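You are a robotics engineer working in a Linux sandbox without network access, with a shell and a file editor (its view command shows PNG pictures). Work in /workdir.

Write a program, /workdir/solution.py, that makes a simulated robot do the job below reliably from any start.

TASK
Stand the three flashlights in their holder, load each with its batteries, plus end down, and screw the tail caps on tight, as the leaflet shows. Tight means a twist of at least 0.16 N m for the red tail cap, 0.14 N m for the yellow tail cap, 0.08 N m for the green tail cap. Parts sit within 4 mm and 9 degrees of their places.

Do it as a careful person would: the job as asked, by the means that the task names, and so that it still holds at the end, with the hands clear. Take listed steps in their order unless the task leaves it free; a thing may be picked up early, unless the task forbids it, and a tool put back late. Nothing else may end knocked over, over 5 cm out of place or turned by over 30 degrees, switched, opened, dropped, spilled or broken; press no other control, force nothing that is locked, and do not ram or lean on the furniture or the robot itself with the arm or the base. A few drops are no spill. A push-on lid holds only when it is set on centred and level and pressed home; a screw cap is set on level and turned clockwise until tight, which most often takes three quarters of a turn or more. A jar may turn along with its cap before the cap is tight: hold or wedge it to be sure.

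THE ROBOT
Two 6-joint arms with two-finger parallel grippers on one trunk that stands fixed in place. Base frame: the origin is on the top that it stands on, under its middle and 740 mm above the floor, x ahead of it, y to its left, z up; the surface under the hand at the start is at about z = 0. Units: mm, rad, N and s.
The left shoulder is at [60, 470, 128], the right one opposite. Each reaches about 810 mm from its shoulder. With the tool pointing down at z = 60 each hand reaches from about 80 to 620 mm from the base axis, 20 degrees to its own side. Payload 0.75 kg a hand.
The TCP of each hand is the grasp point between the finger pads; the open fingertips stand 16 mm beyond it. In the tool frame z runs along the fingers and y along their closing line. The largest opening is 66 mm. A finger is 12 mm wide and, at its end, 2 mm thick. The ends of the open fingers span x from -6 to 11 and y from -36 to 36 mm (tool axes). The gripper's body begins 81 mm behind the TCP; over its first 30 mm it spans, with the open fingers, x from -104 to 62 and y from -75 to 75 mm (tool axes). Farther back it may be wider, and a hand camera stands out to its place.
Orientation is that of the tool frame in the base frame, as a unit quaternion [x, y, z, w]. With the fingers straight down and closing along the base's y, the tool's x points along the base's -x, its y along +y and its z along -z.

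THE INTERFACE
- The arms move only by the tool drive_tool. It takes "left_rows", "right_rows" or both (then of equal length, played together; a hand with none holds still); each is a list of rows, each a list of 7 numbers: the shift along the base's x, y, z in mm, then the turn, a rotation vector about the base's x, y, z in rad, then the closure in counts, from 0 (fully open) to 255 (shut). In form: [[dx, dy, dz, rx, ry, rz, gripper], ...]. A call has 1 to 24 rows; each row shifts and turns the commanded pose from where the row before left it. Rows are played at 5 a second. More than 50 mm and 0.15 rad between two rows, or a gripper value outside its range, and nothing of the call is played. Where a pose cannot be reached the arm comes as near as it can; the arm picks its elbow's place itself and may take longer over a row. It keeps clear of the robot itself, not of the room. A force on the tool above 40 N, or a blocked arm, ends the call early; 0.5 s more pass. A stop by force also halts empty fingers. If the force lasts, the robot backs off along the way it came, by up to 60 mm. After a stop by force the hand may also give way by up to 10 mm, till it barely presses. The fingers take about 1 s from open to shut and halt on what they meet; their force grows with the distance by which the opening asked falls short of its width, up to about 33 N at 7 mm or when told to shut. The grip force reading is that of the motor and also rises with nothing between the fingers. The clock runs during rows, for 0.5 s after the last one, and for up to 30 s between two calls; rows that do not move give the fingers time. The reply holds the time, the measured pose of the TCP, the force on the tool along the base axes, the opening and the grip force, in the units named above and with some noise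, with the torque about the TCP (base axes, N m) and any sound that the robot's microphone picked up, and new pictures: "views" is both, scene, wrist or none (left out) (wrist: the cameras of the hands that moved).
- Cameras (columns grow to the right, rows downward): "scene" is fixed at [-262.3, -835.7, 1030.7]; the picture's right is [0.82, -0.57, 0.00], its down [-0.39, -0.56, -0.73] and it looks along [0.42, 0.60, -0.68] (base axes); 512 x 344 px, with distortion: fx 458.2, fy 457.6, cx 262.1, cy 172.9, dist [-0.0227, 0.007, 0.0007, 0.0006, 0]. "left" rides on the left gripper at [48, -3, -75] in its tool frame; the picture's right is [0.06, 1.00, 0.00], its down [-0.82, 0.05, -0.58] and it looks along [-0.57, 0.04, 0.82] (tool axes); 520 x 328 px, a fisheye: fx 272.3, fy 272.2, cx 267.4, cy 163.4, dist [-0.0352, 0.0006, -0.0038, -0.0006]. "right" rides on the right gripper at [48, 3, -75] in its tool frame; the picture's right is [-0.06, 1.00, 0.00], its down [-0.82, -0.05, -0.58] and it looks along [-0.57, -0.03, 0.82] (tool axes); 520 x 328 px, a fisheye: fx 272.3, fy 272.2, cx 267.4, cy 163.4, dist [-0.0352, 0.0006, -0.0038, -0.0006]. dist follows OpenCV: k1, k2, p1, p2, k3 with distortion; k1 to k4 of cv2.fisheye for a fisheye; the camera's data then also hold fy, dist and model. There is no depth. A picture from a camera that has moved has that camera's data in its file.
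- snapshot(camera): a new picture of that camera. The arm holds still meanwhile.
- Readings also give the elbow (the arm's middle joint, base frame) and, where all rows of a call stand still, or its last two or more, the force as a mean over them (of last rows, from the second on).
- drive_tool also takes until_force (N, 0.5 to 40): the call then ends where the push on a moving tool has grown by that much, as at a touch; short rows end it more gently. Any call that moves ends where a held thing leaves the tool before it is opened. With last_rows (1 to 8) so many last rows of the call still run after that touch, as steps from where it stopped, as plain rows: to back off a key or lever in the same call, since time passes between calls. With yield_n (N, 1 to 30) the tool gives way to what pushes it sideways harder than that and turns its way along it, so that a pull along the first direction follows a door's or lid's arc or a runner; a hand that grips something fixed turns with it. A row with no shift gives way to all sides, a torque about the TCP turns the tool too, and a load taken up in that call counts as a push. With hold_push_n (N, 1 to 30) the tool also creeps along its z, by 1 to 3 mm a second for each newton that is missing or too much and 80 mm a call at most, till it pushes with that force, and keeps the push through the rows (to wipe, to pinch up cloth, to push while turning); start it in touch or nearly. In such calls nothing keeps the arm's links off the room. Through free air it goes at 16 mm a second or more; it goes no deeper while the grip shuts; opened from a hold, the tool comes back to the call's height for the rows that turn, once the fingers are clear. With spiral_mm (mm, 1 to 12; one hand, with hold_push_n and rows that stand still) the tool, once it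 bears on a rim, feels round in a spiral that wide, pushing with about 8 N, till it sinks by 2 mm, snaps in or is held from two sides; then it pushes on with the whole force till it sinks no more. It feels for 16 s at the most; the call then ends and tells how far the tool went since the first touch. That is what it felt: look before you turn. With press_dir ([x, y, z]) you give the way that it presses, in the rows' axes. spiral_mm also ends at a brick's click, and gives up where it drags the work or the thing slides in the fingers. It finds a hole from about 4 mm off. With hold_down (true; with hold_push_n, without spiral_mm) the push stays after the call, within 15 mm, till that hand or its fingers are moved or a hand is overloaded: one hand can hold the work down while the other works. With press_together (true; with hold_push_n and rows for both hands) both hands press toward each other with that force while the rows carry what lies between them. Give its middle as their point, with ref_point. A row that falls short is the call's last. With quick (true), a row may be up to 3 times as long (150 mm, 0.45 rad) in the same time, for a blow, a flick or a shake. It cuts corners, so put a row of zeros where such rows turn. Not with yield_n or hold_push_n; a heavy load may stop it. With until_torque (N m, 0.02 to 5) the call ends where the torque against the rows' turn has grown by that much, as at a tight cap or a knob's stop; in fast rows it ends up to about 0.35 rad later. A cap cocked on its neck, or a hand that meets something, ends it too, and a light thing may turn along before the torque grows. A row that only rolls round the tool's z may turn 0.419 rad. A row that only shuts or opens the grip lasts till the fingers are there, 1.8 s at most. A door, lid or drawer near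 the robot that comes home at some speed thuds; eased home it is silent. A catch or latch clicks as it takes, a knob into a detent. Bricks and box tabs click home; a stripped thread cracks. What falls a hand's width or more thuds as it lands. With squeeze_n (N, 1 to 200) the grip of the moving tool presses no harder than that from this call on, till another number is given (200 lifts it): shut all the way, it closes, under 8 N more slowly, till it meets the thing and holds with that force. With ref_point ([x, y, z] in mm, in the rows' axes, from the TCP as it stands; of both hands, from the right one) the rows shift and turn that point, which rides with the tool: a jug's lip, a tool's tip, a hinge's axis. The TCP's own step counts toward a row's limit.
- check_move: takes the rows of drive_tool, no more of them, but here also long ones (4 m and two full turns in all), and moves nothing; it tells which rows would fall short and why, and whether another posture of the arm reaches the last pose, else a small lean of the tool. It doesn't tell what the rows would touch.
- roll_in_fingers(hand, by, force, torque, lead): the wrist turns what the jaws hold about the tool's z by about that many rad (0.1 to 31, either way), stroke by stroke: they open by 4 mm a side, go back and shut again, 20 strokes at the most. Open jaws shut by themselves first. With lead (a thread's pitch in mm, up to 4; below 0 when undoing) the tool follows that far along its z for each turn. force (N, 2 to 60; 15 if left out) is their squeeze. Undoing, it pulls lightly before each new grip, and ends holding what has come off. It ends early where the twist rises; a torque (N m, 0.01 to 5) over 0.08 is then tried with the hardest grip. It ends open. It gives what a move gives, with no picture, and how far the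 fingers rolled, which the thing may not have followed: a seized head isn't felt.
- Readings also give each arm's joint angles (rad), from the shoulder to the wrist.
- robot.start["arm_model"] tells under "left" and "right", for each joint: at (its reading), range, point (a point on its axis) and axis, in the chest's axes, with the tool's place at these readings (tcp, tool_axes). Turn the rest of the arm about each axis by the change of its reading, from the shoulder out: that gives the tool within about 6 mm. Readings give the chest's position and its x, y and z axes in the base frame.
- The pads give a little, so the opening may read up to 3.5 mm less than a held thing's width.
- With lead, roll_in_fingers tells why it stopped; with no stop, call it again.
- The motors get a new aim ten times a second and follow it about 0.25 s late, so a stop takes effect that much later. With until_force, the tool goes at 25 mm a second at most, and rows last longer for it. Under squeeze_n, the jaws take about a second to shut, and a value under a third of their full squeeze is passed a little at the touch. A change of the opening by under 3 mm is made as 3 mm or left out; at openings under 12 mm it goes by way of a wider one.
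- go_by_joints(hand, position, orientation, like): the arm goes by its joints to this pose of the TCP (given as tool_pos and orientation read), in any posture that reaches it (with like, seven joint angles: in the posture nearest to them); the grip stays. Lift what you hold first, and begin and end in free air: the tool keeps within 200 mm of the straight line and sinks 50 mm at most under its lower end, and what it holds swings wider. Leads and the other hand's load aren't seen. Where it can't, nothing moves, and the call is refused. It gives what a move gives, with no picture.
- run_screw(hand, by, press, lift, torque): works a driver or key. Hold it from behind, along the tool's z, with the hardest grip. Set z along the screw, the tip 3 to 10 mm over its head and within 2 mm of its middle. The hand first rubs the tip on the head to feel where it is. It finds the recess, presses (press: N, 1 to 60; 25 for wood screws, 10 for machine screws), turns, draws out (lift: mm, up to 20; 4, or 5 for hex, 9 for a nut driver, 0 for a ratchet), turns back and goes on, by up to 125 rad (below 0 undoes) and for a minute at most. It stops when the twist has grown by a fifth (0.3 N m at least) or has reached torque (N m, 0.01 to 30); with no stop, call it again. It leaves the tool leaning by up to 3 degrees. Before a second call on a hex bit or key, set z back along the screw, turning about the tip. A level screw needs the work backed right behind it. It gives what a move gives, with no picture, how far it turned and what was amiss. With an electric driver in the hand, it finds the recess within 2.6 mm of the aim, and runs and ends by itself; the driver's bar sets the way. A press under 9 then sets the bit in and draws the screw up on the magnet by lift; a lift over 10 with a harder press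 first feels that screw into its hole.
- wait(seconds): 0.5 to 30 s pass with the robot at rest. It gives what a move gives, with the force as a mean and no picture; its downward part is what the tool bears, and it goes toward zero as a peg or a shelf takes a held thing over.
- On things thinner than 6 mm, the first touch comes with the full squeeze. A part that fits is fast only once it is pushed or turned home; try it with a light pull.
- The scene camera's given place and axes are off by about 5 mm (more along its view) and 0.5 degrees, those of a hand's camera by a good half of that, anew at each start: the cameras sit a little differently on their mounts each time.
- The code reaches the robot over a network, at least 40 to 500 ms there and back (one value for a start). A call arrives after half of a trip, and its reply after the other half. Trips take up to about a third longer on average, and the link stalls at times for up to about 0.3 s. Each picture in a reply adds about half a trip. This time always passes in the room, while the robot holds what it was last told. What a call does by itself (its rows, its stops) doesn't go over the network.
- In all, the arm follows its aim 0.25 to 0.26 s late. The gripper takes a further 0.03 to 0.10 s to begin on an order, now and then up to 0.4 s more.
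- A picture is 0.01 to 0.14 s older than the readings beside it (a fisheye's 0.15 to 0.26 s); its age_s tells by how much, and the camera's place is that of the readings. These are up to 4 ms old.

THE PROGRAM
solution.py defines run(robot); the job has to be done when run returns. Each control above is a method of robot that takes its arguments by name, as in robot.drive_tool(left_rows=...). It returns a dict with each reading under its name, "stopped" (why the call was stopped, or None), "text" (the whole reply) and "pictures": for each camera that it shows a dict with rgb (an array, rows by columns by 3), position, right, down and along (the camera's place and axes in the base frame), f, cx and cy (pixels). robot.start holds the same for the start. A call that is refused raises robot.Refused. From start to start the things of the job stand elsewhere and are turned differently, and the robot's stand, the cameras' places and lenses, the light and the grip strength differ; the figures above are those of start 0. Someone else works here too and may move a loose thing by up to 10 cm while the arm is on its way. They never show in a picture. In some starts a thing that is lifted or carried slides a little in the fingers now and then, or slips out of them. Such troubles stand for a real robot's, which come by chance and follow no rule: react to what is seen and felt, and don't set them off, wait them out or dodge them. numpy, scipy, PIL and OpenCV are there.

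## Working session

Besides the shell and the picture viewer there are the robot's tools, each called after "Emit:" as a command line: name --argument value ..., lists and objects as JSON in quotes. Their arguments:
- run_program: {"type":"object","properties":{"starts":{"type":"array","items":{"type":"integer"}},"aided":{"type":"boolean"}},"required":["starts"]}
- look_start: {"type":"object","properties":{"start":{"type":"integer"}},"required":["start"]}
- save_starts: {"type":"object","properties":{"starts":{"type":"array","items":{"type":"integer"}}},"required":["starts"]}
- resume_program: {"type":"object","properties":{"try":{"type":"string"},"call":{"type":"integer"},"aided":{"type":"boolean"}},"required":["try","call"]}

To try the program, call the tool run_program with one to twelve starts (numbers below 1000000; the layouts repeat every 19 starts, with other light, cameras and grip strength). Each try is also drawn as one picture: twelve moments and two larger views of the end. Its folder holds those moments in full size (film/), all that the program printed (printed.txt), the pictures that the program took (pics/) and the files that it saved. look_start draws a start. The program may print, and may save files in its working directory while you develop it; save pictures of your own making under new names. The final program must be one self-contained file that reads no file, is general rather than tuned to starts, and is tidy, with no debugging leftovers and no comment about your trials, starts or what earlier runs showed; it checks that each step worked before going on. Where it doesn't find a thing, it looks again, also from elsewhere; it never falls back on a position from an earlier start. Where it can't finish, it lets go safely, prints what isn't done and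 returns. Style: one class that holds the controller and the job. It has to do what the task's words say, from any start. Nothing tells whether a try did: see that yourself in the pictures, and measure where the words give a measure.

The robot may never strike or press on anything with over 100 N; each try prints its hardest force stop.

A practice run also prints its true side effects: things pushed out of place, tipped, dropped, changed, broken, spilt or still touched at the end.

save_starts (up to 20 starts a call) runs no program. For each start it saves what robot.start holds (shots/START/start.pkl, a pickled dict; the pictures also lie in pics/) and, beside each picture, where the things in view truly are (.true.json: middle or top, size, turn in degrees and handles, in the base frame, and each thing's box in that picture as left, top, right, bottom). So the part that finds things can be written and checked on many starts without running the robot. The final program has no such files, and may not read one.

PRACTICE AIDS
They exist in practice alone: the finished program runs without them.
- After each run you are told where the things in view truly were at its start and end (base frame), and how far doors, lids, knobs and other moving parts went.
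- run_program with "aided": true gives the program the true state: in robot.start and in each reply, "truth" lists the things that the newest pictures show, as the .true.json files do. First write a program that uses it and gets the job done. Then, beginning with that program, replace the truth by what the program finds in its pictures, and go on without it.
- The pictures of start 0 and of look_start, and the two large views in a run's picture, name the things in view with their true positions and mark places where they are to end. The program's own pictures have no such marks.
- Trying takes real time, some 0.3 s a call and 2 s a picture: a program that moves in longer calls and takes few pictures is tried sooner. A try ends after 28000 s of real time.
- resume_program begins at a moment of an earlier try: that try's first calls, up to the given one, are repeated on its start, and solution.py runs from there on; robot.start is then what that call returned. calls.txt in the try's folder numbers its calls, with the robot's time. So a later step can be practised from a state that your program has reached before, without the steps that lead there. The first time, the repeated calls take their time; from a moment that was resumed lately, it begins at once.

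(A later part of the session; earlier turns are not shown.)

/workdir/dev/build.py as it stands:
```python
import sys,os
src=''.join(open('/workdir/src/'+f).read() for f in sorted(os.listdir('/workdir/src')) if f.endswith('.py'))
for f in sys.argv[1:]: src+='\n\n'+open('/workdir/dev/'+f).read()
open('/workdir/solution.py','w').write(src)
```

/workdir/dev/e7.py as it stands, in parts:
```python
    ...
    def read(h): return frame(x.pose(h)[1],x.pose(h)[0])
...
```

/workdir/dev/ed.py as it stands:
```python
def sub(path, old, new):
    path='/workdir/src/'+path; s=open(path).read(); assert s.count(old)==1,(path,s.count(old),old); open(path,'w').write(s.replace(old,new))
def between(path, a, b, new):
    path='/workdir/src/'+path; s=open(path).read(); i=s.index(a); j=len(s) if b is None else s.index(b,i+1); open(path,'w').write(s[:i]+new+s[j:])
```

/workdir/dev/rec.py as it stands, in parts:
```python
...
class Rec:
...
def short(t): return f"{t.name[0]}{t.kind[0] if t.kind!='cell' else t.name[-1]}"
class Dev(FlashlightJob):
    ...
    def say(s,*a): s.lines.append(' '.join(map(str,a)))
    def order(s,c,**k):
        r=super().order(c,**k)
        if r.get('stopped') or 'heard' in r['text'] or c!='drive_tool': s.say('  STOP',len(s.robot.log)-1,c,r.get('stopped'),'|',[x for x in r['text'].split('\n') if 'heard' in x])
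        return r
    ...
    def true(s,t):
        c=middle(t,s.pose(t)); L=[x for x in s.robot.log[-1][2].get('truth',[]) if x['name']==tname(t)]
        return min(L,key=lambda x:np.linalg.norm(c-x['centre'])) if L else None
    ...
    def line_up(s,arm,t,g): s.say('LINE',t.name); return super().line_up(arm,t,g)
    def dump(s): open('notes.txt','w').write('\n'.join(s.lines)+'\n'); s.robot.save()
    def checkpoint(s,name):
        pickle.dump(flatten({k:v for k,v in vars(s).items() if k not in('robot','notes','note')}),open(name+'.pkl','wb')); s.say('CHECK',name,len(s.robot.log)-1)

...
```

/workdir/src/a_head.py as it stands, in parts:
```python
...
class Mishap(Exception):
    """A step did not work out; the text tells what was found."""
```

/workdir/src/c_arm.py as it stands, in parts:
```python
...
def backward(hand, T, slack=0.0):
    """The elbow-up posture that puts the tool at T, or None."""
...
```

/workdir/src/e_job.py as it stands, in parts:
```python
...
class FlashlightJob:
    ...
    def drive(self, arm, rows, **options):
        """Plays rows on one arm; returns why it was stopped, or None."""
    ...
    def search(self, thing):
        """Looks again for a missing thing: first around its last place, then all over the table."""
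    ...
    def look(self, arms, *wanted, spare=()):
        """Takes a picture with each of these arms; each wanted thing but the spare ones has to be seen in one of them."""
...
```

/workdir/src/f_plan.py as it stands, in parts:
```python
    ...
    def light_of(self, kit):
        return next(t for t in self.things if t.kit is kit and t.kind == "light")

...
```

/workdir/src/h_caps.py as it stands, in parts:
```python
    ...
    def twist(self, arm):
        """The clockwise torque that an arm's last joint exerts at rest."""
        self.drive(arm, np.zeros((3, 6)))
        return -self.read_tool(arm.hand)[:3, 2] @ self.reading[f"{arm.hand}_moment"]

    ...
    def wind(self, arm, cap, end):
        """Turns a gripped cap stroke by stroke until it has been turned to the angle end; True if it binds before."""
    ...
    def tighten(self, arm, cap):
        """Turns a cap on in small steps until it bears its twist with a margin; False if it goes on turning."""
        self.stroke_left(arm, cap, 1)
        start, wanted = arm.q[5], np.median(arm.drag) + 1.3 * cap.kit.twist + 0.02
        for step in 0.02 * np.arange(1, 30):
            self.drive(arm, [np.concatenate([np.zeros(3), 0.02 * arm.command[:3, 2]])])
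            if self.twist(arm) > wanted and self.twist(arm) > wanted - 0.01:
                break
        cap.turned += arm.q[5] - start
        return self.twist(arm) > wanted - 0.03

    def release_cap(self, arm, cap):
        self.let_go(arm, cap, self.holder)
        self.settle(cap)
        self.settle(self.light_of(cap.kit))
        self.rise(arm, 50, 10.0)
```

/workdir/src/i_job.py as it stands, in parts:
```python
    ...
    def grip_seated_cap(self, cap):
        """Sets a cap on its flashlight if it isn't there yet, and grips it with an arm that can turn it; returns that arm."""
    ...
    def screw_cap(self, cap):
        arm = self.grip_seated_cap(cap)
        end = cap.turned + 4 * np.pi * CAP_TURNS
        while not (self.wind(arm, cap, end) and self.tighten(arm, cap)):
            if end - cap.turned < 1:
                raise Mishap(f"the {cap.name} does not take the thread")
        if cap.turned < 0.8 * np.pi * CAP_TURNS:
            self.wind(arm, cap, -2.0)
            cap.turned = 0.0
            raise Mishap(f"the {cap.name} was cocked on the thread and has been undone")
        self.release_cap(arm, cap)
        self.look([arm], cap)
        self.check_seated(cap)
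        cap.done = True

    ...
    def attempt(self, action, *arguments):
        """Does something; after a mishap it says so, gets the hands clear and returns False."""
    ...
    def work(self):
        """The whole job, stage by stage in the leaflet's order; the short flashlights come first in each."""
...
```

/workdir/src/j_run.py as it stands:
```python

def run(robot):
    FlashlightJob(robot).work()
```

```bash
cd /workdir/dev && python - <<'E'
from ed import *
sub('h_caps.py','for step in 0.02 * np.arange(1, 30):','for _ in range(30):')
sub('i_job.py','''        while not (self.wind(arm, cap, end) and self.tighten(arm, cap)):
            if end - cap.turned < 1:
                raise Mishap(f"the {cap.name} does not take the thread")
''','''        if not any(self.wind(arm, cap, end) and self.tighten(arm, cap) for _ in range(6)):
            raise Mishap(f"the {cap.name} does not take the thread")
''')
s=open('rec.py').read()
s=s.replace("    def dump(s):","""    def twist(s,arm):
        r=super().twist(arm); qc=backward(arm.hand,arm.command,0.5); s.tw+=' %.3f/%.3f/%.2f'%(arm.q[5],qc[5]-arm.q[5] if qc is not None else 9,r); return r
    tw=''
    def tr(s,tag,arm,cap):
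        h=arm.hand; r=s.reading; a,b,c=s.true(cap),s.true(s.light_of(cap.kit)),s.true(s.holder)
        s.say('   TRUE',tag,'%.2f'%cap.turned,a and (a['centre'],a['yaw'],a['tilt']),b and (b['centre'][2],b['yaw'],b['tilt']),c and (c['centre'][:2],c['yaw']),'F',r[h+'_contact_force'],'op',r[h+'_opening'],'TW',s.tw); s.tw=''
    def regrip(s,arm,cap,way): s.tr('stroke',arm,cap); super().regrip(arm,cap,way); s.tr('regrip',arm,cap)
    def tighten(s,arm,cap): s.tr('bound',arm,cap); r=super().tighten(arm,cap); s.tr('tight %s'%r,arm,cap); return r
    def refit(s,v,t): r=super().refit(v,t); s.say('REFIT',t.name,r); return r
    def carry_out(s,step,t):
        if t.done: return
        super().carry_out(step,t); s.checkpoint('s_'+short(t)+t.kind[0])
    def note(s,t): print(round(s.reading['time']),t); s.say('MISHAP',t)
    def dump(s):""")
s=s.replace("or c!='drive_tool'","or c!='drive_tool' or 'out of reach' in r['text'] or 'leant' in r['text']").replace("if 'heard' in x]","if 'heard' in x or 'out of reach' in x or 'leant' in x]")
open('rec.py','w').write(s)
open('x5.py','w').write('''def escalate(j,cap):
    arm=j.grip_seated_cap(cap); j.regrip(arm,cap,1)
    for k in range(45):
        j.drive(arm,[np.concatenate([np.zeros(3),0.025*arm.command[:3,2]])]); a='heard' in j.reading['text']; j.twist(arm)
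        if a or 'heard' in j.reading['text']: j.tw+=' HEARD'
    j.tr('escalated',arm,cap); j.release_cap(arm,cap); j.look([arm],cap); j.tr('after',arm,cap)
def run(robot):
    j=Dev(Rec(robot))
    try:
        j.work()
        for t in j.things:
            if t.kind=='cap' and t.done and t.kit.name==('red','yellow','green')[int(robot.start['right_tool_pos'][0]*10)%3]: j.attempt(escalate,j,t)
    finally: j.dump()
''')
open('x6.py','w').write('''def run(robot):
    j=Dev(Rec(robot))
    try: j.work()
    finally: j.dump()
''')
E
cd /workdir && python dev/build.py rec.py x5.py && python -c "import solution" && cat dev/fake.py | head -30
```

```text
from lib import *
class Ideal:
    """kinematic stand-in for the robot"""
    def __init__(s,start):
        s.start=start; s.T={h:frame(Rotation.from_quat(start[h+'_orientation']).as_matrix(),start[h+'_tool_pos']) for h in HANDS}; s.n=0; s.rows=0; s.op={h:66. for h in HANDS}
    def reply(s):
        r={'stopped':None,'time':s.rows/5+s.n}
        for h in HANDS: r[h+'_tool_pos']=s.T[h][:3,3].copy(); r[h+'_orientation']=Rotation.from_matrix(s.T[h][:3,:3]).as_quat(); r[h+'_opening']=s.op[h]
        return r
    def drive_tool(s,**k):
        s.n+=1
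        for h in HANDS:
            for row in k.get(h+'_rows',[]):
                s.rows+=1; assert np.linalg.norm(row[:3])<50 and np.linalg.norm(row[3:6])<0.15
                s.T[h]=frame(Rotation.from_rotvec(row[3:6]).as_matrix()@s.T[h][:3,:3],s.T[h][:3,3]+row[:3])
        return s.reply()
    def snapshot(s,camera): return {'pictures':s.start['pictures']}
if __name__=='__main__':
  for n in range(19):
    t=time.time(); r=Ideal(pickle.load(open(f'shots/{n}/start.pkl','rb'))); j=FlashlightJob(r)
    for a in j.arms: a.band=a.band*0+1e-4; j.rise(a,290-j.pose(a)[2,3])
    j.park(j.arms[0]); j.take_survey(); print(n,r.n,r.rows,round(time.time()-t,1))
```

Emit:
run_program --starts '[38,49,52,45,40,43,46,54]' --aided true

```text
start 38: the program ran to its end; ended at 1718 s after 857 calls; force stops 0; side effects: none; picture: runs/022_start38/film.png
truly, at the start (base frame, mm): flashlight holder middle [309.0, -76.0, 14.0], turned -87.0 degrees; red flashlight middle [181.0, -400.0, 84.0], turned -123.0 degrees; d cell middle [256.0, 227.0, 22.0], turned -116.0 degrees; d cell middle [230.0, 174.0, 22.0], turned -116.0 degrees; yellow flashlight middle [142.0, -18.0, 98.0], turned 9.0 degrees; c cell middle [141.0, -162.0, 18.0], turned -94.0 degrees; c cell middle [138.0, -213.0, 18.0], turned -94.0 degrees; c cell middle [134.0, -265.0, 18.0], turned -94.0 degrees; green flashlight middle [201.0, 92.0, 73.0], turned 47.0 degrees; penlight cell middle [294.0, 307.0, 12.0], turned -116.0 degrees; penlight cell middle [277.0, 271.0, 12.0], turned -116.0 degrees; red tail cap middle [414.0, 241.0, 12.0], turned 117.0 degrees; yellow tail cap middle [320.0, -360.0, 12.0], turned -141.0 degrees; green tail cap middle [461.0, -121.0, 12.0], turned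 -170.0 degrees; battery rest middle [260.0, 235.0, 4.0], turned -116.0 degrees; flashlight leaflet middle [628.0, -12.0, 133.0], turned -97.0 degrees
truly, at the end (base frame, mm): flashlight holder middle [309.0, -75.0, 14.0], turned -88.0 degrees; red flashlight middle [316.0, 15.0, 97.0], turned -87.0 degrees; yellow flashlight middle [313.0, -80.0, 108.0], turned -30.0 degrees; green flashlight middle [317.0, -163.0, 83.0], turned -32.0 degrees; red tail cap middle [324.0, 21.0, 183.0], turned 120.0 degrees; yellow tail cap middle [313.0, -80.0, 209.0], turned -18.0 degrees; green tail cap middle [317.0, -163.0, 160.0], turned -126.0 degrees; battery rest middle [260.0, 236.0, 4.0], turned -116.0 degrees; flashlight leaflet middle [628.0, -12.0, 133.0], turned -97.0 degrees; battery rest middle [138.0, -214.0, 4.0], turned -94.0 degrees
248 the right arm can't reach that far
255 the right arm can't reach that far
260 the right arm can't reach that far
262 the right arm can't reach that far
265 the right arm can't reach that far
All three flashlights are loaded and their caps are tight.

start 49: the program ran to its end; ended at 1874 s after 992 calls; force stops 0; side effects: none; picture: runs/022_start49/film.png
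truly, at the start (base frame, mm): flashlight holder middle [308.0, 22.0, 14.0], turned -101.0 degrees; red flashlight middle [457.0, -120.0, 84.0], turned -1.0 degrees; d cell middle [258.0, 319.0, 22.0], turned -88.0 degrees; d cell middle [260.0, 260.0, 22.0], turned -88.0 degrees; yellow flashlight middle [425.0, 250.0, 98.0], turned 87.0 degrees; c cell middle [301.0, -178.0, 18.0], turned -97.0 degrees; c cell middle [295.0, -229.0, 18.0], turned -97.0 degrees; c cell middle [288.0, -280.0, 18.0], turned -97.0 degrees; green flashlight middle [149.0, 146.0, 73.0], turned -103.0 degrees; penlight cell middle [256.0, 408.0, 12.0], turned -88.0 degrees; penlight cell middle [257.0, 368.0, 12.0], turned -88.0 degrees; red tail cap middle [425.0, 177.0, 12.0], turned -90.0 degrees; yellow tail cap middle [167.0, -100.0, 12.0], turned 49.0 degrees; green tail cap middle [197.0, -376.0, 12.0], turned -135.0 degrees; battery rest middle [295.0, -228.0, 4.0], turned -97.0 degrees; battery rest middle [258.0, 329.0, 4.0], turned -88.0 degrees
truly, at the end (base frame, mm): flashlight holder middle [308.0, 22.0, 14.0], turned -101.0 degrees; red flashlight middle [328.0, 105.0, 94.0], turned 79.0 degrees; yellow flashlight middle [311.0, 17.0, 108.0], turned -163.0 degrees; green flashlight middle [295.0, -65.0, 83.0], turned -105.0 degrees; red tail cap middle [328.0, 105.0, 181.0], turned -77.0 degrees; yellow tail cap middle [311.0, 17.0, 209.0], turned -53.0 degrees; green tail cap middle [295.0, -65.0, 160.0], turned -83.0 degrees; flashlight leaflet middle [611.0, 16.0, 133.0], turned -91.0 degrees; battery rest middle [258.0, 329.0, 4.0], turned -88.0 degrees; battery rest middle [294.0, -228.0, 4.0], turned -97.0 degrees
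581 the left arm was stopped in row 9 (left hand): the held thing left the tool; the commanded pose is now the measured one
1233 the left arm was stopped in row 10 (left hand): the held thing left the tool; the commanded pose is now the measured one
1329 the yellow tail cap is not seen where it was expected
1483 the left arm can't reach that far
1484 the left arm was stopped at the end of its reach
1486 the left arm can't reach that far
1496 no free way was found for the left arm
All three flashlights are loaded and their caps are tight.

start 52: the program ran to its end; ended at 1603 s after 916 calls; force stops 0; side effects: none; picture: runs/022_start52/film.png
truly, at the start (base frame, mm): flashlight holder middle [335.0, -31.0, 14.0], turned -94.0 degrees; red flashlight middle [463.0, -207.0, 84.0], turned 173.0 degrees; d cell middle [308.0, 245.0, 22.0], turned -94.0 degrees; d cell middle [303.0, 186.0, 22.0], turned -94.0 degrees; yellow flashlight middle [144.0, -68.0, 98.0], turned 118.0 degrees; c cell middle [161.0, -193.0, 18.0], turned -113.0 degrees; c cell middle [141.0, -241.0, 18.0], turned -113.0 degrees; c cell middle [121.0, -288.0, 18.0], turned -113.0 degrees; green flashlight middle [218.0, 74.0, 73.0], turned -81.0 degrees; penlight cell middle [314.0, 334.0, 12.0], turned -94.0 degrees; penlight cell middle [311.0, 294.0, 12.0], turned -94.0 degrees; red tail cap middle [448.0, -95.0, 12.0], turned -85.0 degrees; yellow tail cap middle [343.0, -257.0, 12.0], turned 40.0 degrees; green tail cap middle [453.0, -370.0, 12.0], turned -171.0 degrees; battery rest middle [308.0, 254.0, 4.0], turned -94.0 degrees; battery rest middle [141.0, -240.0, 4.0], turned -113.0 degrees
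truly, at the end (base frame, mm): flashlight holder middle [335.0, -31.0, 14.0], turned -94.0 degrees; red flashlight middle [346.0, 53.0, 94.0], turned -156.0 degrees; yellow flashlight middle [339.0, -36.0, 108.0], turned -37.0 degrees; green flashlight middle [333.0, -119.0, 83.0], turned -37.0 degrees; red tail cap middle [346.0, 53.0, 181.0], turned -118.0 degrees; yellow tail cap middle [339.0, -36.0, 209.0], turned 19.0 degrees; green tail cap middle [333.0, -119.0, 160.0], turned -72.0 degrees; side plate middle [315.0, 535.0, 50.0], turned 0.0 degrees; door plate middle [315.0, 585.0, 50.0], turned 0.0 degrees; battery rest middle [141.0, -240.0, 4.0], turned -113.0 degrees; flashlight leaflet middle [634.0, -136.0, 133.0], turned -86.0 degrees; plate rest middle [315.0, 585.0, 11.0], turned -90.0 degrees; steel cup middle [460.0, 662.0, 35.0], turned -70.0 degrees; battery rest middle [308.0, 254.0, 4.0], turned -94.0 degrees
337 the red flashlight does not go in
All three flashlights are loaded and their caps are tight.

start 45: the program ran to its end; ended at 1369 s after 780 calls; force stops 0; side effects: none; picture: runs/022_start45/film.png
truly, at the start (base frame, mm): flashlight holder middle [233.0, -14.0, 14.0], turned 99.0 degrees; red flashlight middle [364.0, -57.0, 84.0], turned -178.0 degrees; d cell middle [258.0, 239.0, 22.0], turned -88.0 degrees; d cell middle [260.0, 179.0, 22.0], turned -88.0 degrees; yellow flashlight middle [339.0, 393.0, 98.0], turned -106.0 degrees; c cell middle [400.0, -266.0, 18.0], turned -120.0 degrees; c cell middle [375.0, -310.0, 18.0], turned -120.0 degrees; c cell middle [349.0, -355.0, 18.0], turned -120.0 degrees; green flashlight middle [154.0, 273.0, 73.0], turned -50.0 degrees; penlight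 cell middle [256.0, 328.0, 12.0], turned -88.0 degrees; penlight cell middle [257.0, 288.0, 12.0], turned -88.0 degrees; red tail cap middle [387.0, 33.0, 12.0], turned -163.0 degrees; yellow tail cap middle [79.0, -134.0, 12.0], turned -28.0 degrees; green tail cap middle [375.0, -126.0, 12.0], turned -12.0 degrees; battery rest middle [258.0, 248.0, 4.0], turned -88.0 degrees; battery rest middle [375.0, -310.0, 4.0], turned -120.0 degrees
truly, at the end (base frame, mm): flashlight holder middle [233.0, -14.0, 14.0], turned 99.0 degrees; red flashlight middle [242.0, -99.0, 94.0], turned -143.0 degrees; yellow flashlight middle [228.0, -10.0, 108.0], turned -81.0 degrees; green flashlight middle [216.0, 72.0, 83.0], turned -85.0 degrees; red tail cap middle [242.0, -99.0, 181.0], turned -154.0 degrees; yellow tail cap middle [228.0, -10.0, 209.0], turned -4.0 degrees; green tail cap middle [216.0, 72.0, 160.0], turned 12.0 degrees; side plate middle [315.0, 535.0, 50.0], turned 0.0 degrees; door plate middle [315.0, 585.0, 50.0], turned 0.0 degrees; short pot bar middle [315.0, 635.0, 25.0], turned 0.0 degrees; plate rest middle [315.0, 585.0, 11.0], turned -90.0 degrees; battery rest middle [258.0, 248.0, 4.0], turned -88.0 degrees; steel cup middle [460.0, 662.0, 35.0], turned -70.0 degrees; battery rest middle [375.0, -310.0, 4.0], turned -120.0 degrees; flashlight leaflet middle [624.0, -32.0, 133.0], turned -102.0 degrees
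All three flashlights are loaded and their caps are tight.

start 40: the program ran to its end; ended at 1662 s after 890 calls; force stops 0; side effects: none; picture: runs/022_start40/film.png
truly, at the start (base frame, mm): flashlight holder middle [310.0, -28.0, 14.0], turned -89.0 degrees; red flashlight middle [446.0, -83.0, 84.0], turned -178.0 degrees; d cell middle [268.0, 211.0, 22.0], turned -88.0 degrees; d cell middle [270.0, 152.0, 22.0], turned -88.0 degrees; yellow flashlight middle [459.0, 238.0, 98.0], turned -127.0 degrees; c cell middle [166.0, -231.0, 18.0], turned -113.0 degrees; c cell middle [146.0, -278.0, 18.0], turned -113.0 degrees; c cell middle [126.0, -326.0, 18.0], turned -113.0 degrees; green flashlight middle [446.0, 73.0, 73.0], turned -131.0 degrees; penlight cell middle [265.0, 300.0, 12.0], turned -88.0 degrees; penlight cell middle [266.0, 261.0, 12.0], turned -88.0 degrees; red tail cap middle [99.0, 232.0, 12.0], turned 48.0 degrees; yellow tail cap middle [192.0, -31.0, 12.0], turned 40.0 degrees; green tail cap middle [418.0, -298.0, 12.0], turned 36.0 degrees; battery rest middle [268.0, 221.0, 4.0], turned -88.0 degrees; flashlight leaflet middle [629.0, -41.0, 133.0], turned -93.0 degrees
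truly, at the end (base frame, mm): flashlight holder middle [310.0, -28.0, 14.0], turned -90.0 degrees; red flashlight middle [319.0, 64.0, 97.0], turned -89.0 degrees; yellow flashlight middle [314.0, -33.0, 108.0], turned -152.0 degrees; green flashlight middle [315.0, -116.0, 83.0], turned 149.0 degrees; red tail cap middle [326.0, 73.0, 184.0], turned 49.0 degrees; yellow tail cap middle [314.0, -33.0, 209.0], turned -105.0 degrees; green tail cap middle [315.0, -116.0, 160.0], turned 113.0 degrees; battery rest middle [267.0, 223.0, 4.0], turned -88.0 degrees; flashlight leaflet middle [629.0, -41.0, 133.0], turned -93.0 degrees; battery rest middle [145.0, -281.0, 4.0], turned -113.0 degrees
796 the C cell 2 does not go in
All three flashlights are loaded and their caps are tight.

start 43: the program ran to its end; ended at 1991 s after 980 calls; force stops 0; side effects: none; picture: runs/022_start43/film.png
truly, at the start (base frame, mm): flashlight holder middle [300.0, -25.0, 14.0], turned -90.0 degrees; red flashlight middle [440.0, -157.0, 84.0], turned 61.0 degrees; d cell middle [305.0, 241.0, 22.0], turned -103.0 degrees; d cell middle [292.0, 184.0, 22.0], turned -103.0 degrees; yellow flashlight middle [204.0, 29.0, 98.0], turned 180.0 degrees; c cell middle [256.0, -239.0, 18.0], turned -100.0 degrees; c cell middle [247.0, -290.0, 18.0], turned -100.0 degrees; c cell middle [238.0, -341.0, 18.0], turned -100.0 degrees; green flashlight middle [407.0, 96.0, 73.0], turned -103.0 degrees; penlight cell middle [326.0, 328.0, 12.0], turned -103.0 degrees; penlight cell middle [317.0, 289.0, 12.0], turned -103.0 degrees; red tail cap middle [443.0, -13.0, 12.0], turned 12.0 degrees; yellow tail cap middle [190.0, -73.0, 12.0], turned 57.0 degrees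; green tail cap middle [402.0, -264.0, 12.0], turned 36.0 degrees; battery rest middle [308.0, 250.0, 4.0], turned -103.0 degrees; battery rest middle [247.0, -290.0, 4.0], turned -100.0 degrees
truly, at the end (base frame, mm): flashlight holder middle [300.0, -25.0, 14.0], turned -90.0 degrees; red flashlight middle [304.0, 60.0, 94.0], turned -152.0 degrees; yellow flashlight middle [304.0, -30.0, 108.0], turned -92.0 degrees; green flashlight middle [304.0, -113.0, 83.0], turned 150.0 degrees; red tail cap middle [304.0, 60.0, 181.0], turned 19.0 degrees; yellow tail cap middle [304.0, -30.0, 209.0], turned -98.0 degrees; green tail cap middle [304.0, -113.0, 160.0], turned 82.0 degrees; battery rest middle [247.0, -290.0, 4.0], turned -100.0 degrees; side plate middle [315.0, 535.0, 50.0], turned 0.0 degrees; door plate middle [315.0, 585.0, 50.0], turned 0.0 degrees; plate rest middle [315.0, 585.0, 11.0], turned -90.0 degrees; flashlight leaflet middle [632.0, 43.0, 133.0], turned -83.0 degrees; steel cup middle [460.0, 662.0, 35.0], turned -70.0 degrees; battery rest middle [308.0, 251.0, 4.0], turned -103.0 degrees
366 the yellow flashlight is not seen where it was expected
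611 the left arm was stopped in row 8 (left hand): the held thing left the tool; the commanded pose is now the measured one
689 the AA cell 2 does not go in
1468 the yellow tail cap is not seen where it was expected
1570 the right arm is held up
All three flashlights are loaded and their caps are tight.

start 46: the program ran to its end; ended at 1658 s after 850 calls; force stops 0; side effects: none; picture: runs/022_start46/film.png
truly, at the start (base frame, mm): flashlight holder middle [280.0, -137.0, 14.0], turned -153.0 degrees; red flashlight middle [335.0, -561.0, 84.0], turned 136.0 degrees; d cell middle [130.0, 78.0, 22.0], turned -95.0 degrees; d cell middle [125.0, 19.0, 22.0], turned -95.0 degrees; yellow flashlight middle [278.0, 156.0, 98.0], turned -32.0 degrees; c cell middle [309.0, -298.0, 18.0], turned -107.0 degrees; c cell middle [295.0, -347.0, 18.0], turned -107.0 degrees; c cell middle [280.0, -396.0, 18.0], turned -107.0 degrees; green flashlight middle [486.0, 112.0, 73.0], turned 105.0 degrees; penlight cell middle [138.0, 167.0, 12.0], turned -95.0 degrees; penlight cell middle [135.0, 127.0, 12.0], turned -95.0 degrees; red tail cap middle [403.0, 152.0, 12.0], turned 80.0 degrees; yellow tail cap middle [505.0, -292.0, 12.0], turned 96.0 degrees; green tail cap middle [439.0, -319.0, 12.0], turned -50.0 degrees; battery rest middle [131.0, 87.0, 4.0], turned -95.0 degrees; battery rest middle [295.0, -346.0, 4.0], turned -107.0 degrees
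truly, at the end (base frame, mm): flashlight holder middle [280.0, -137.0, 14.0], turned -153.0 degrees; red flashlight middle [358.0, -102.0, 94.0], turned -156.0 degrees; yellow flashlight middle [277.0, -142.0, 108.0], turned -96.0 degrees; green flashlight middle [203.0, -179.0, 83.0], turned 22.0 degrees; red tail cap middle [358.0, -102.0, 181.0], turned 39.0 degrees; yellow tail cap middle [277.0, -142.0, 209.0], turned 151.0 degrees; green tail cap middle [203.0, -179.0, 160.0], turned -42.0 degrees; door plate middle [315.0, 485.0, 50.0], turned 0.0 degrees; side plate middle [315.0, 435.0, 50.0], turned 0.0 degrees; battery rest middle [295.0, -346.0, 4.0], turned -107.0 degrees; plate rest middle [315.0, 485.0, 11.0], turned -90.0 degrees; steel cup middle [460.0, 562.0, 35.0], turned -70.0 degrees; battery rest middle [131.0, 87.0, 4.0], turned -95.0 degrees; flashlight leaflet middle [642.0, -141.0, 133.0], turned -90.0 degrees; stove pan middle [315.0, 695.0, 11.0], turned -90.0 degrees; flame ring middle [450.0, 695.0, 8.0], turned 90.0 degrees
538 the left arm is held up
All three flashlights are loaded and their caps are tight.

start 54: the program ran to its end; ended at 1814 s after 856 calls; force stops 0; side effects: none; picture: runs/022_start54/film.png
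truly, at the start (base frame, mm): flashlight holder middle [188.0, -21.0, 14.0], turned -66.0 degrees; red flashlight middle [154.0, -220.0, 84.0], turned 64.0 degrees; d cell middle [192.0, 260.0, 22.0], turned -108.0 degrees; d cell middle [173.0, 204.0, 22.0], turned -108.0 degrees; yellow flashlight middle [464.0, 184.0, 98.0], turned 64.0 degrees; c cell middle [269.0, -244.0, 18.0], turned -82.0 degrees; c cell middle [276.0, -295.0, 18.0], turned -82.0 degrees; c cell middle [283.0, -346.0, 18.0], turned -82.0 degrees; green flashlight middle [399.0, 296.0, 73.0], turned 75.0 degrees; penlight cell middle [219.0, 345.0, 12.0], turned -108.0 degrees; penlight cell middle [207.0, 307.0, 12.0], turned -108.0 degrees; red tail cap middle [367.0, -98.0, 12.0], turned -147.0 degrees; yellow tail cap middle [428.0, -207.0, 12.0], turned 130.0 degrees; green tail cap middle [347.0, -1.0, 12.0], turned -156.0 degrees; battery rest middle [195.0, 269.0, 4.0], turned -108.0 degrees; battery rest middle [276.0, -294.0, 4.0], turned -82.0 degrees
truly, at the end (base frame, mm): flashlight holder middle [188.0, -21.0, 14.0], turned -66.0 degrees; red flashlight middle [157.0, 58.0, 94.0], turned -128.0 degrees; yellow flashlight middle [194.0, -25.0, 108.0], turned -127.0 degrees; c cell middle [269.0, -244.0, 18.0], turned -82.0 degrees; c cell middle [276.0, -295.0, 18.0], turned -82.0 degrees; c cell middle [283.0, -346.0, 18.0], turned -82.0 degrees; green flashlight middle [227.0, -100.0, 83.0], turned -10.0 degrees; red tail cap middle [157.0, 58.0, 181.0], turned -88.0 degrees; yellow tail cap middle [428.0, -207.0, 12.0], turned 130.0 degrees; green tail cap middle [227.0, -100.0, 160.0], turned -120.0 degrees; side plate middle [315.0, 535.0, 50.0], turned 0.0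 degrees; door plate middle [315.0, 585.0, 50.0], turned 0.0 degrees; plate rest middle [315.0, 585.0, 11.0], turned -90.0 degrees; battery rest middle [276.0, -294.0, 4.0], turned -82.0 degrees; battery rest middle [195.0, 269.0, 4.0], turned -108.0 degrees
690 the C cell 1 is nowhere to be seen
782 the C cell 1 is nowhere to be seen
871 the C cell 1 is nowhere to be seen
961 the C cell 2 is nowhere to be seen
1056 the C cell 2 is nowhere to be seen
1150 the C cell 2 is nowhere to be seen
1246 the C cell 3 is nowhere to be seen
1344 the C cell 3 is nowhere to be seen
1434 the C cell 3 is nowhere to be seen
Not done: C cell 1, C cell 2, C cell 3, yellow tail cap
```

```bash
cd /workdir && for s in 38 40 45; do echo == $s; grep -A0 'TRUE\|STOP.*heard.*crack' runs/022_start$s/notes.txt | grep -v 'TRUE regrip' | cut -c1-900 | sed 's/^ *//' | tail -14; done
```

```text
== 38
TRUE stroke 10.05 ([312.0, -81.0, 211.0], 130.0, 1) (108.0, -30.0, 0) ([309.0, -76.0], -87.0) F [-0.9, -0.9, 5.4] op 39.7 TW  2.803/0.022/0.03
--
TRUE stroke 15.65 ([312.0, -85.0, 212.0], 169.0, 2) (110.0, -30.0, 1) ([309.0, -76.0], -87.0) F [-2.4, -3.5, -5.2] op 39.7 TW  2.797/0.024/0.05
--
--
TRUE bound 18.89 ([314.0, -79.0, 209.0], -16.0, 0) (108.0, -29.0, 0) ([309.0, -76.0], -87.0) F [-1.1, -1.8, -0.9] op 39.6 TW 
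TRUE tight True 18.94 ([313.0, -80.0, 209.0], -19.0, 0) (108.0, -30.0, 0) ([309.0, -76.0], -87.0) F [0.8, 0.6, 1.6] op 39.5 TW  0.455/0.011/-0.01 0.465/0.021/0.06 0.472/0.033/0.23 0.494/0.031/0.29 0.494/0.031/0.27 0.496/0.029/0.30
--
TRUE stroke 19.00 ([309.0, 8.0, 182.0], 118.0, 1) (94.0, -89.0, 1) ([309.0, -76.0], -87.0) F [0.7, 0.1, 7.6] op 47.6 TW 
--
--
TRUE escalated 19.00 ([325.0, 21.0, 183.0], 120.0, 7) (97.0, -87.0, 7) ([309.0, -75.0], -88.0) F [3.2, -11.0, 6.5] op 0.0 TW  -2.794/0.035/0.30 -2.784/0.050/0.52 -2.757/0.048/0.43 -2.738/0.054/0.45 -2.710/0.051/0.53 -2.681/0.047/0.39 -2.660/0.051/0.44 -2.616/0.032/0.20 -2.599/0.040/0.33 -2.584/0.050/0.40 -2.562/0.053/0.50 -2.542/0.058/0.65 -2.528/0.068/0.70 -2.512/0.078/0.84 -2.461/0.052/0.43 -2.425/0.041/0.28 -2.402/0.043/0.36 -2.354/0.020/0.07 -2.339/0.030/0.17 -2.319/0.035/0.26 -2.313/0.054/0.52 -2.305/0.071/0.77 -2.278/0.069/0.65 -2.256/0.072/0.77 -2.242/0.082/0.94 -2.211/0.076/0.85 -2.196/0.087/0.98 -2.191/0.107/1.29 -2.082/0.023/0.06 -2.059/0.024/0.09 -2.031/0.022/-0.05 -2.008/0.024/0.09 -2.002/0.042/0.41 -1.990/0.056/0.58 -1.928/0.019/0.01 -1.907/0.023/0.04 -1.875/0.016/0.01 -1.855/0.021/0.02 -1.834/0.024/0.06 -1.816/0.032/0.17 -1.776/0.002/-0.02 -1.757/0.009/0.06 -1.728/0.005/
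--
TRUE after 19.00 ([324.0, 21.0, 183.0], 120.0, 7) (97.0, -87.0, 7) ([309.0, -75.0], -88.0) F [3.4, -6.9, 5.2] op 66.0 TW 
== 40
TRUE stroke 11.17 ([315.0, -38.0, 218.0], 120.0, 1) (115.0, -152.0, 1) ([310.0, -28.0], -89.0) F [-2.3, -5.2, -6.2] op 39.7 TW  2.794/0.014/0.04
--
TRUE stroke 16.77 ([315.0, -37.0, 215.0], 159.0, 1) (113.0, -152.0, 1) ([310.0, -28.0], -89.0) F [-2.0, -4.3, -6.1] op 39.5 TW  2.801/0.013/0.02
--
--
TRUE bound 21.36 ([315.0, -33.0, 209.0], -103.0, 0) (108.0, -151.0, 0) ([310.0, -28.0], -89.0) F [0.7, -0.1, 0.8] op 40.3 TW 
TRUE tight True 21.38 ([314.0, -33.0, 209.0], -105.0, 0) (108.0, -152.0, 0) ([310.0, -28.0], -89.0) F [1.9, 2.3, 3.1] op 40.3 TW  1.798/0.017/0.05 1.815/0.020/0.10 1.824/0.032/0.24 1.824/0.031/0.25 1.824/0.031/0.23
--
TRUE stroke 18.81 ([313.0, 57.0, 181.0], 53.0, 0) (94.0, -92.0, 0) ([310.0, -28.0], -89.0) F [3.2, -4.6, 15.9] op 47.3 TW 
--
--
TRUE escalated 18.81 ([328.0, 72.0, 184.0], 49.0, 7) (97.0, -89.0, 7) ([310.0, -28.0], -90.0) F [-1.7, -0.6, 1.0] op 0.0 TW  -2.790/0.012/0.25 -2.771/0.018/0.33 -2.746/0.018/0.34 -2.724/0.021/0.32 -2.695/0.017/0.30 -2.677/0.024/0.32 -2.664/0.036/0.57 -2.640/0.037/0.50 -2.615/0.037/0.56 -2.589/0.037/0.53 -2.568/0.040/0.61 -2.555/0.052/0.83 -2.509/0.031/0.53 -2.477/0.024/0.41 -2.456/0.028/0.45 -2.431/0.028/0.48 -2.416/0.039/0.55 -2.388/0.035/0.58 -2.370/0.042/0.57 -2.343/0.040/0.65 -2.304/0.026/0.46 -2.292/0.039/0.57 -2.276/0.048/0.71 -2.216/0.013/0.24 -2.196/0.018/0.25 -2.166/0.013/0.31 -2.148/0.020/0.34 -2.132/0.029/0.47 -2.108/0.030/0.44 -2.085/0.033/0.54 -2.042/0.015/0.22 -2.032/0.029/0.43 -1.978/0.000/0.03 -1.962/0.009/0.04 -1.939/0.011/0.11 -1.912/0.009/0.11 -1.890/0.012/0.15 -1.851/0.000/-0.03 -1.838/0.012/-0.00 -1.811/0.009/0.02 -1.783/0.006/0.02 -1.757/0.005/0.01 -1.730/0.004/0
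--
TRUE after 18.81 ([326.0, 73.0, 184.0], 49.0, 7) (97.0, -89.0, 7) ([310.0, -28.0], -90.0) F [-5.1, 10.5, -5.5] op 65.9 TW 
== 45
TRUE stroke 8.92 ([227.0, -13.0, 221.0], -153.0, 1) (117.0, -84.0, 1) ([233.0, -14.0], 99.0) F [-4.1, -9.5, -8.3] op 40.1 TW  2.804/0.010/0.04
--
TRUE stroke 14.52 ([228.0, -12.0, 221.0], -111.0, 1) (119.0, -84.0, 1) ([233.0, -14.0], 99.0) F [1.4, 0.8, -1.3] op 39.7 TW  2.798/0.006/0.04
--
--
TRUE bound 18.88 ([229.0, -13.0, 209.0], 1.0, 1) (108.0, -82.0, 1) ([233.0, -14.0], 99.0) F [-3.0, -8.0, -8.8] op 40.1 TW 
TRUE tight True 18.94 ([228.0, -12.0, 209.0], -2.0, 1) (108.0, -84.0, 1) ([233.0, -14.0], 99.0) F [1.2, 1.9, 1.9] op 40.1 TW  1.577/0.007/0.03 1.588/0.016/0.11 1.601/0.023/0.25 1.615/0.029/0.27 1.616/0.028/0.27 1.616/0.028/0.27
--
TRUE stroke 18.94 ([229.0, -9.0, 209.0], -2.0, 0) (108.0, -83.0, 0) ([233.0, -14.0], 99.0) F [4.6, 9.7, 7.2] op 40.0 TW 
--
--
TRUE escalated 18.94 ([207.0, -10.0, 210.0], -4.0, 7) (110.0, -81.0, 7) ([233.0, -14.0], 99.0) F [0.4, -3.6, -1.6] op 0.0 TW  -2.785/0.014/0.17 -2.762/0.017/0.25 -2.741/0.020/0.25 -2.712/0.016/0.30 -2.688/0.017/0.31 -2.668/0.022/0.30 -2.647/0.027/0.48 -2.619/0.023/0.31 -2.592/0.021/0.29 -2.569/0.023/0.33 -2.544/0.023/0.37 -2.516/0.020/0.37 -2.495/0.025/0.39 -2.470/0.025/0.40 -2.451/0.030/0.46 -2.419/0.023/0.38 -2.394/0.023/0.40 -2.368/0.022/0.31 -2.343/0.023/0.29 -2.306/0.010/0.09 -2.282/0.011/0.13 -2.258/0.012/0.14 -2.234/0.013/0.21 -2.219/0.023/0.21 -2.190/0.019/0.26 -2.163/0.018/0.22 -2.139/0.018/0.27 -2.102/0.006/0.01 -2.080/0.010/0.12 -2.049/0.003/0.02 -2.018/-0.003/0.02 -2.001/0.005/0.06 -1.976/0.005/0.11 -1.945/-0.000/0.01 -1.923/0.002/0.01 -1.903/0.007/0.13 -1.869/0.001/0.02 -1.850/0.007/0.03 -1.824/0.006/0.02 -1.798/0.005/0.01 -1.775/0.007/-0.02 -1.747/0.003/0.04 -1.724/0.006
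--
TRUE after 18.94 ([228.0, -10.0, 209.0], -4.0, 0) (108.0, -81.0, 0) ([233.0, -14.0], 99.0) F [-4.6, -12.6, -9.0] op 65.5 TW 
```

```bash
cd /workdir && for s in 38 49 52 45 40 43 46 54; do echo -n "$s: "; grep 'TRUE \(stroke\|bound\)' runs/022_start$s/notes.txt | python -c "
import sys,re
for l in sys.stdin:
    m=re.search(r'TRUE (\w)\w+ ([-\d.]+) .*?\) \(([\d.]+), [-\d.]+, (\d+)\)',l)
    if m: z=float(m[3]); b=min((83,94,108),key=lambda b:z-b if z-b>-2 else 99); print(f'{m[1]}{float(m[2]):.0f}:{z:.0f}/{m[4]}',end=' ')
print()"; done; sed -n '/PICK yellow tail/,/CHECK/p' runs/022_start45/notes.txt | cut -d'#' -f1 | cut -c1-170 | tail -22
```

```text
38: s0:83/0 s6:83/1 s11:83/0 s17:83/0 b19:83/0 s0:94/0 s6:99/1 s11:99/1 s17:96/2 b19:94/0 s4:115/2 s10:108/0 s16:110/1 b19:108/0 s19:94/1 
49: s3:83/0 s8:85/0 s14:85/1 b19:84/1 s19:84/1 s2:94/0 s8:94/1 s14:94/0 b19:94/0 s19:94/0 s0:108/0 s0:108/0 s6:108/0 s11:108/0 s17:108/0 b19:112/1 s19:94/0 
52: s3:83/1 s9:85/1 s14:83/1 b19:84/1 s2:94/0 s8:95/1 s13:94/0 s19:94/0 b19:94/0 s0:108/0 s6:113/1 s11:111/2 s17:109/1 b19:111/0 s19:83/1 
45: s3:84/1 s9:83/0 s14:84/1 b19:84/0 s0:94/0 s6:94/0 s11:94/1 s17:94/1 b19:94/1 s3:117/0 s9:117/1 s15:119/1 b19:108/1 s19:108/0 
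40: s3:83/0 s9:84/1 s14:83/1 b19:84/2 s2:94/1 s8:94/0 s14:94/1 b19:94/0 s19:94/0 s0:108/0 s6:113/1 s11:115/1 s17:113/1 b21:108/0 s19:94/0 
43: s3:83/0 s9:83/0 s14:83/0 b19:84/0 s0:94/0 s6:94/0 s11:94/0 s17:98/1 b19:94/1 s0:108/0 s0:108/0 s6:112/1 s11:111/1 s17:108/1 b22:108/1 s22:108/1 s19:83/1 
46: s2:84/1 s8:83/1 s14:83/0 b19:84/1 s19:84/1 s3:94/1 s9:95/1 s14:94/0 b19:94/1 s0:108/0 s6:108/1 s11:108/1 s17:108/0 b19:108/1 s19:108/0 
54: s3:84/1 s9:84/0 s15:83/0 b19:84/1 b19:84/1 s3:94/0 s8:94/0 s14:94/0 b19:94/0 
   TRUE stroke 3.32 ([228.0, -12.0, 222.0], 166.0, 0) (117.0, -84.0, 0) ([233.0, -14.0], 99.0) F [-0.9, -4.8, -4.8] op 39.4 TW  2.792/0.013/0.05
 197 c594 r in tool [ 5.1 2.4 40.3] op 56.5 err [-0.4 -1.6 0.2] tilt 0 yc0.90/2 < rlx  
 198 c598 r in tool [ 0.9 0.6 22.2] op 56.5 err [-0.3 -1.5 0.2] tilt 0 yc0.78/0 < g2.5,-4.6 g0.6,-7.5 g1.2,-0.4  
 199 c601 r in tool [ 3.4 1. 38.2] op 56.5 err [-0.2 -1.4 0.1] tilt 0 yc0.82/1 <  
 200 c605 r in tool [ 1.1 0.4 21.8] op 56.5 err [-0.2 -1.5 0.2] tilt 0 yc0.89/1 < g1.2,5.5 g0.9,-4.1 t1.1,-1.2  
   TRUE regrip 3.32 ([230.0, -11.0, 213.0], 166.0, 0) (108.0, -83.0, 0) ([233.0, -14.0], 99.0) F [4.7, 12.5, 6.4] op 40.1 TW 
   TRUE stroke 8.92 ([227.0, -13.0, 221.0], -153.0, 1) (117.0, -84.0, 1) ([233.0, -14.0], 99.0) F [-4.1, -9.5, -8.3] op 40.1 TW  2.804/0.010/0.04
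 201 c614 r in tool [ 3.7 0.6 41.4] op 57.2 err [-0.4 -1.5 1. ] tilt 0 yc0.85/0 < g1.1,5.1 rlx  
 202 c619 r in tool [-0.7 -0.6 23.2] op 57.2 err [-0.6 -1.3 1.1] tilt 0 yc0.91/2 < g0.9,-3.5 t1.1,-2.8 t1.3,0.2 t1.2,0.1  
 203 c622 r in tool [ 1.4 1.2 20.4] op 57.2 err [-0.5 -1.3 1. ] tilt 0 yc0.94/0 <  
   TRUE regrip 8.92 ([228.0, -9.0, 211.0], -152.0, 0) (108.0, -82.0, 0) ([233.0, -14.0], 99.0) F [6.5, 13.1, 5.8] op 40.0 TW 
   TRUE stroke 14.52 ([228.0, -12.0, 221.0], -111.0, 1) (119.0, -84.0, 1) ([233.0, -14.0], 99.0) F [1.4, 0.8, -1.3] op 39.7 TW  2.798/0.006/0.04
 204 c631 r in tool [ 4.1 0.5 33.4] op 56.6 err [-0.4 -1.7 0.7] tilt 0 yc0.91/0 < g0.7,5.1 rlx  
 205 c635 r in tool [ 0.5 0.1 22.4] op 56.6 err [-0.5 -1.5 0.7] tilt 0 yc0.93/2 < g1.1,4.0 t0.5,-2.6 t0.3,-0.9  
 206 c638 r in tool [ 1.1 1.9 18.9] op 56.6 err [-0.4 -1.5 0.6] tilt 0 yc0.90/1 <  
 207 c642 r in tool [ 0.2 -0.9 24.2] op 56.6 err [-0.4 -1.4 0.6] tilt 0 yc0.96/1 < t2.9,-3.8 t1.4,-2.8 t0.5,0.8  
   TRUE regrip 14.52 ([229.0, -10.0, 210.0], -109.0, 0) (108.0, -82.0, 0) ([233.0, -14.0], 99.0) F [0.7, -0.3, 5.0] op 40.1 TW 
  STOP 647 drive_tool stopped in row 8 (right hand): the torque grew by the amount asked; the commanded pose is now the measured one | []
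   TRUE bound 18.88 ([229.0, -13.0, 209.0], 1.0, 1) (108.0, -82.0, 1) ([233.0, -14.0], 99.0) F [-3.0, -8.0, -8.8] op 40.1 TW 
   TRUE tight True 18.94 ([228.0, -12.0, 209.0], -2.0, 1) (108.0, -84.0, 1) ([233.0, -14.0], 99.0) F [1.2, 1.9, 1.9] op 40.1 TW  1.577/0.007/0.03 1.588/0.016/0.11 1.601/0
 208 c661 r in tool [ 6.5 -0.8 87.9] op 65.1 err [-0.8 -1.5 0.6] tilt 0 yc0.79/0 < g2.5,3.0 rlx g3.8,14.0  
CHECK s_ycc 661
```

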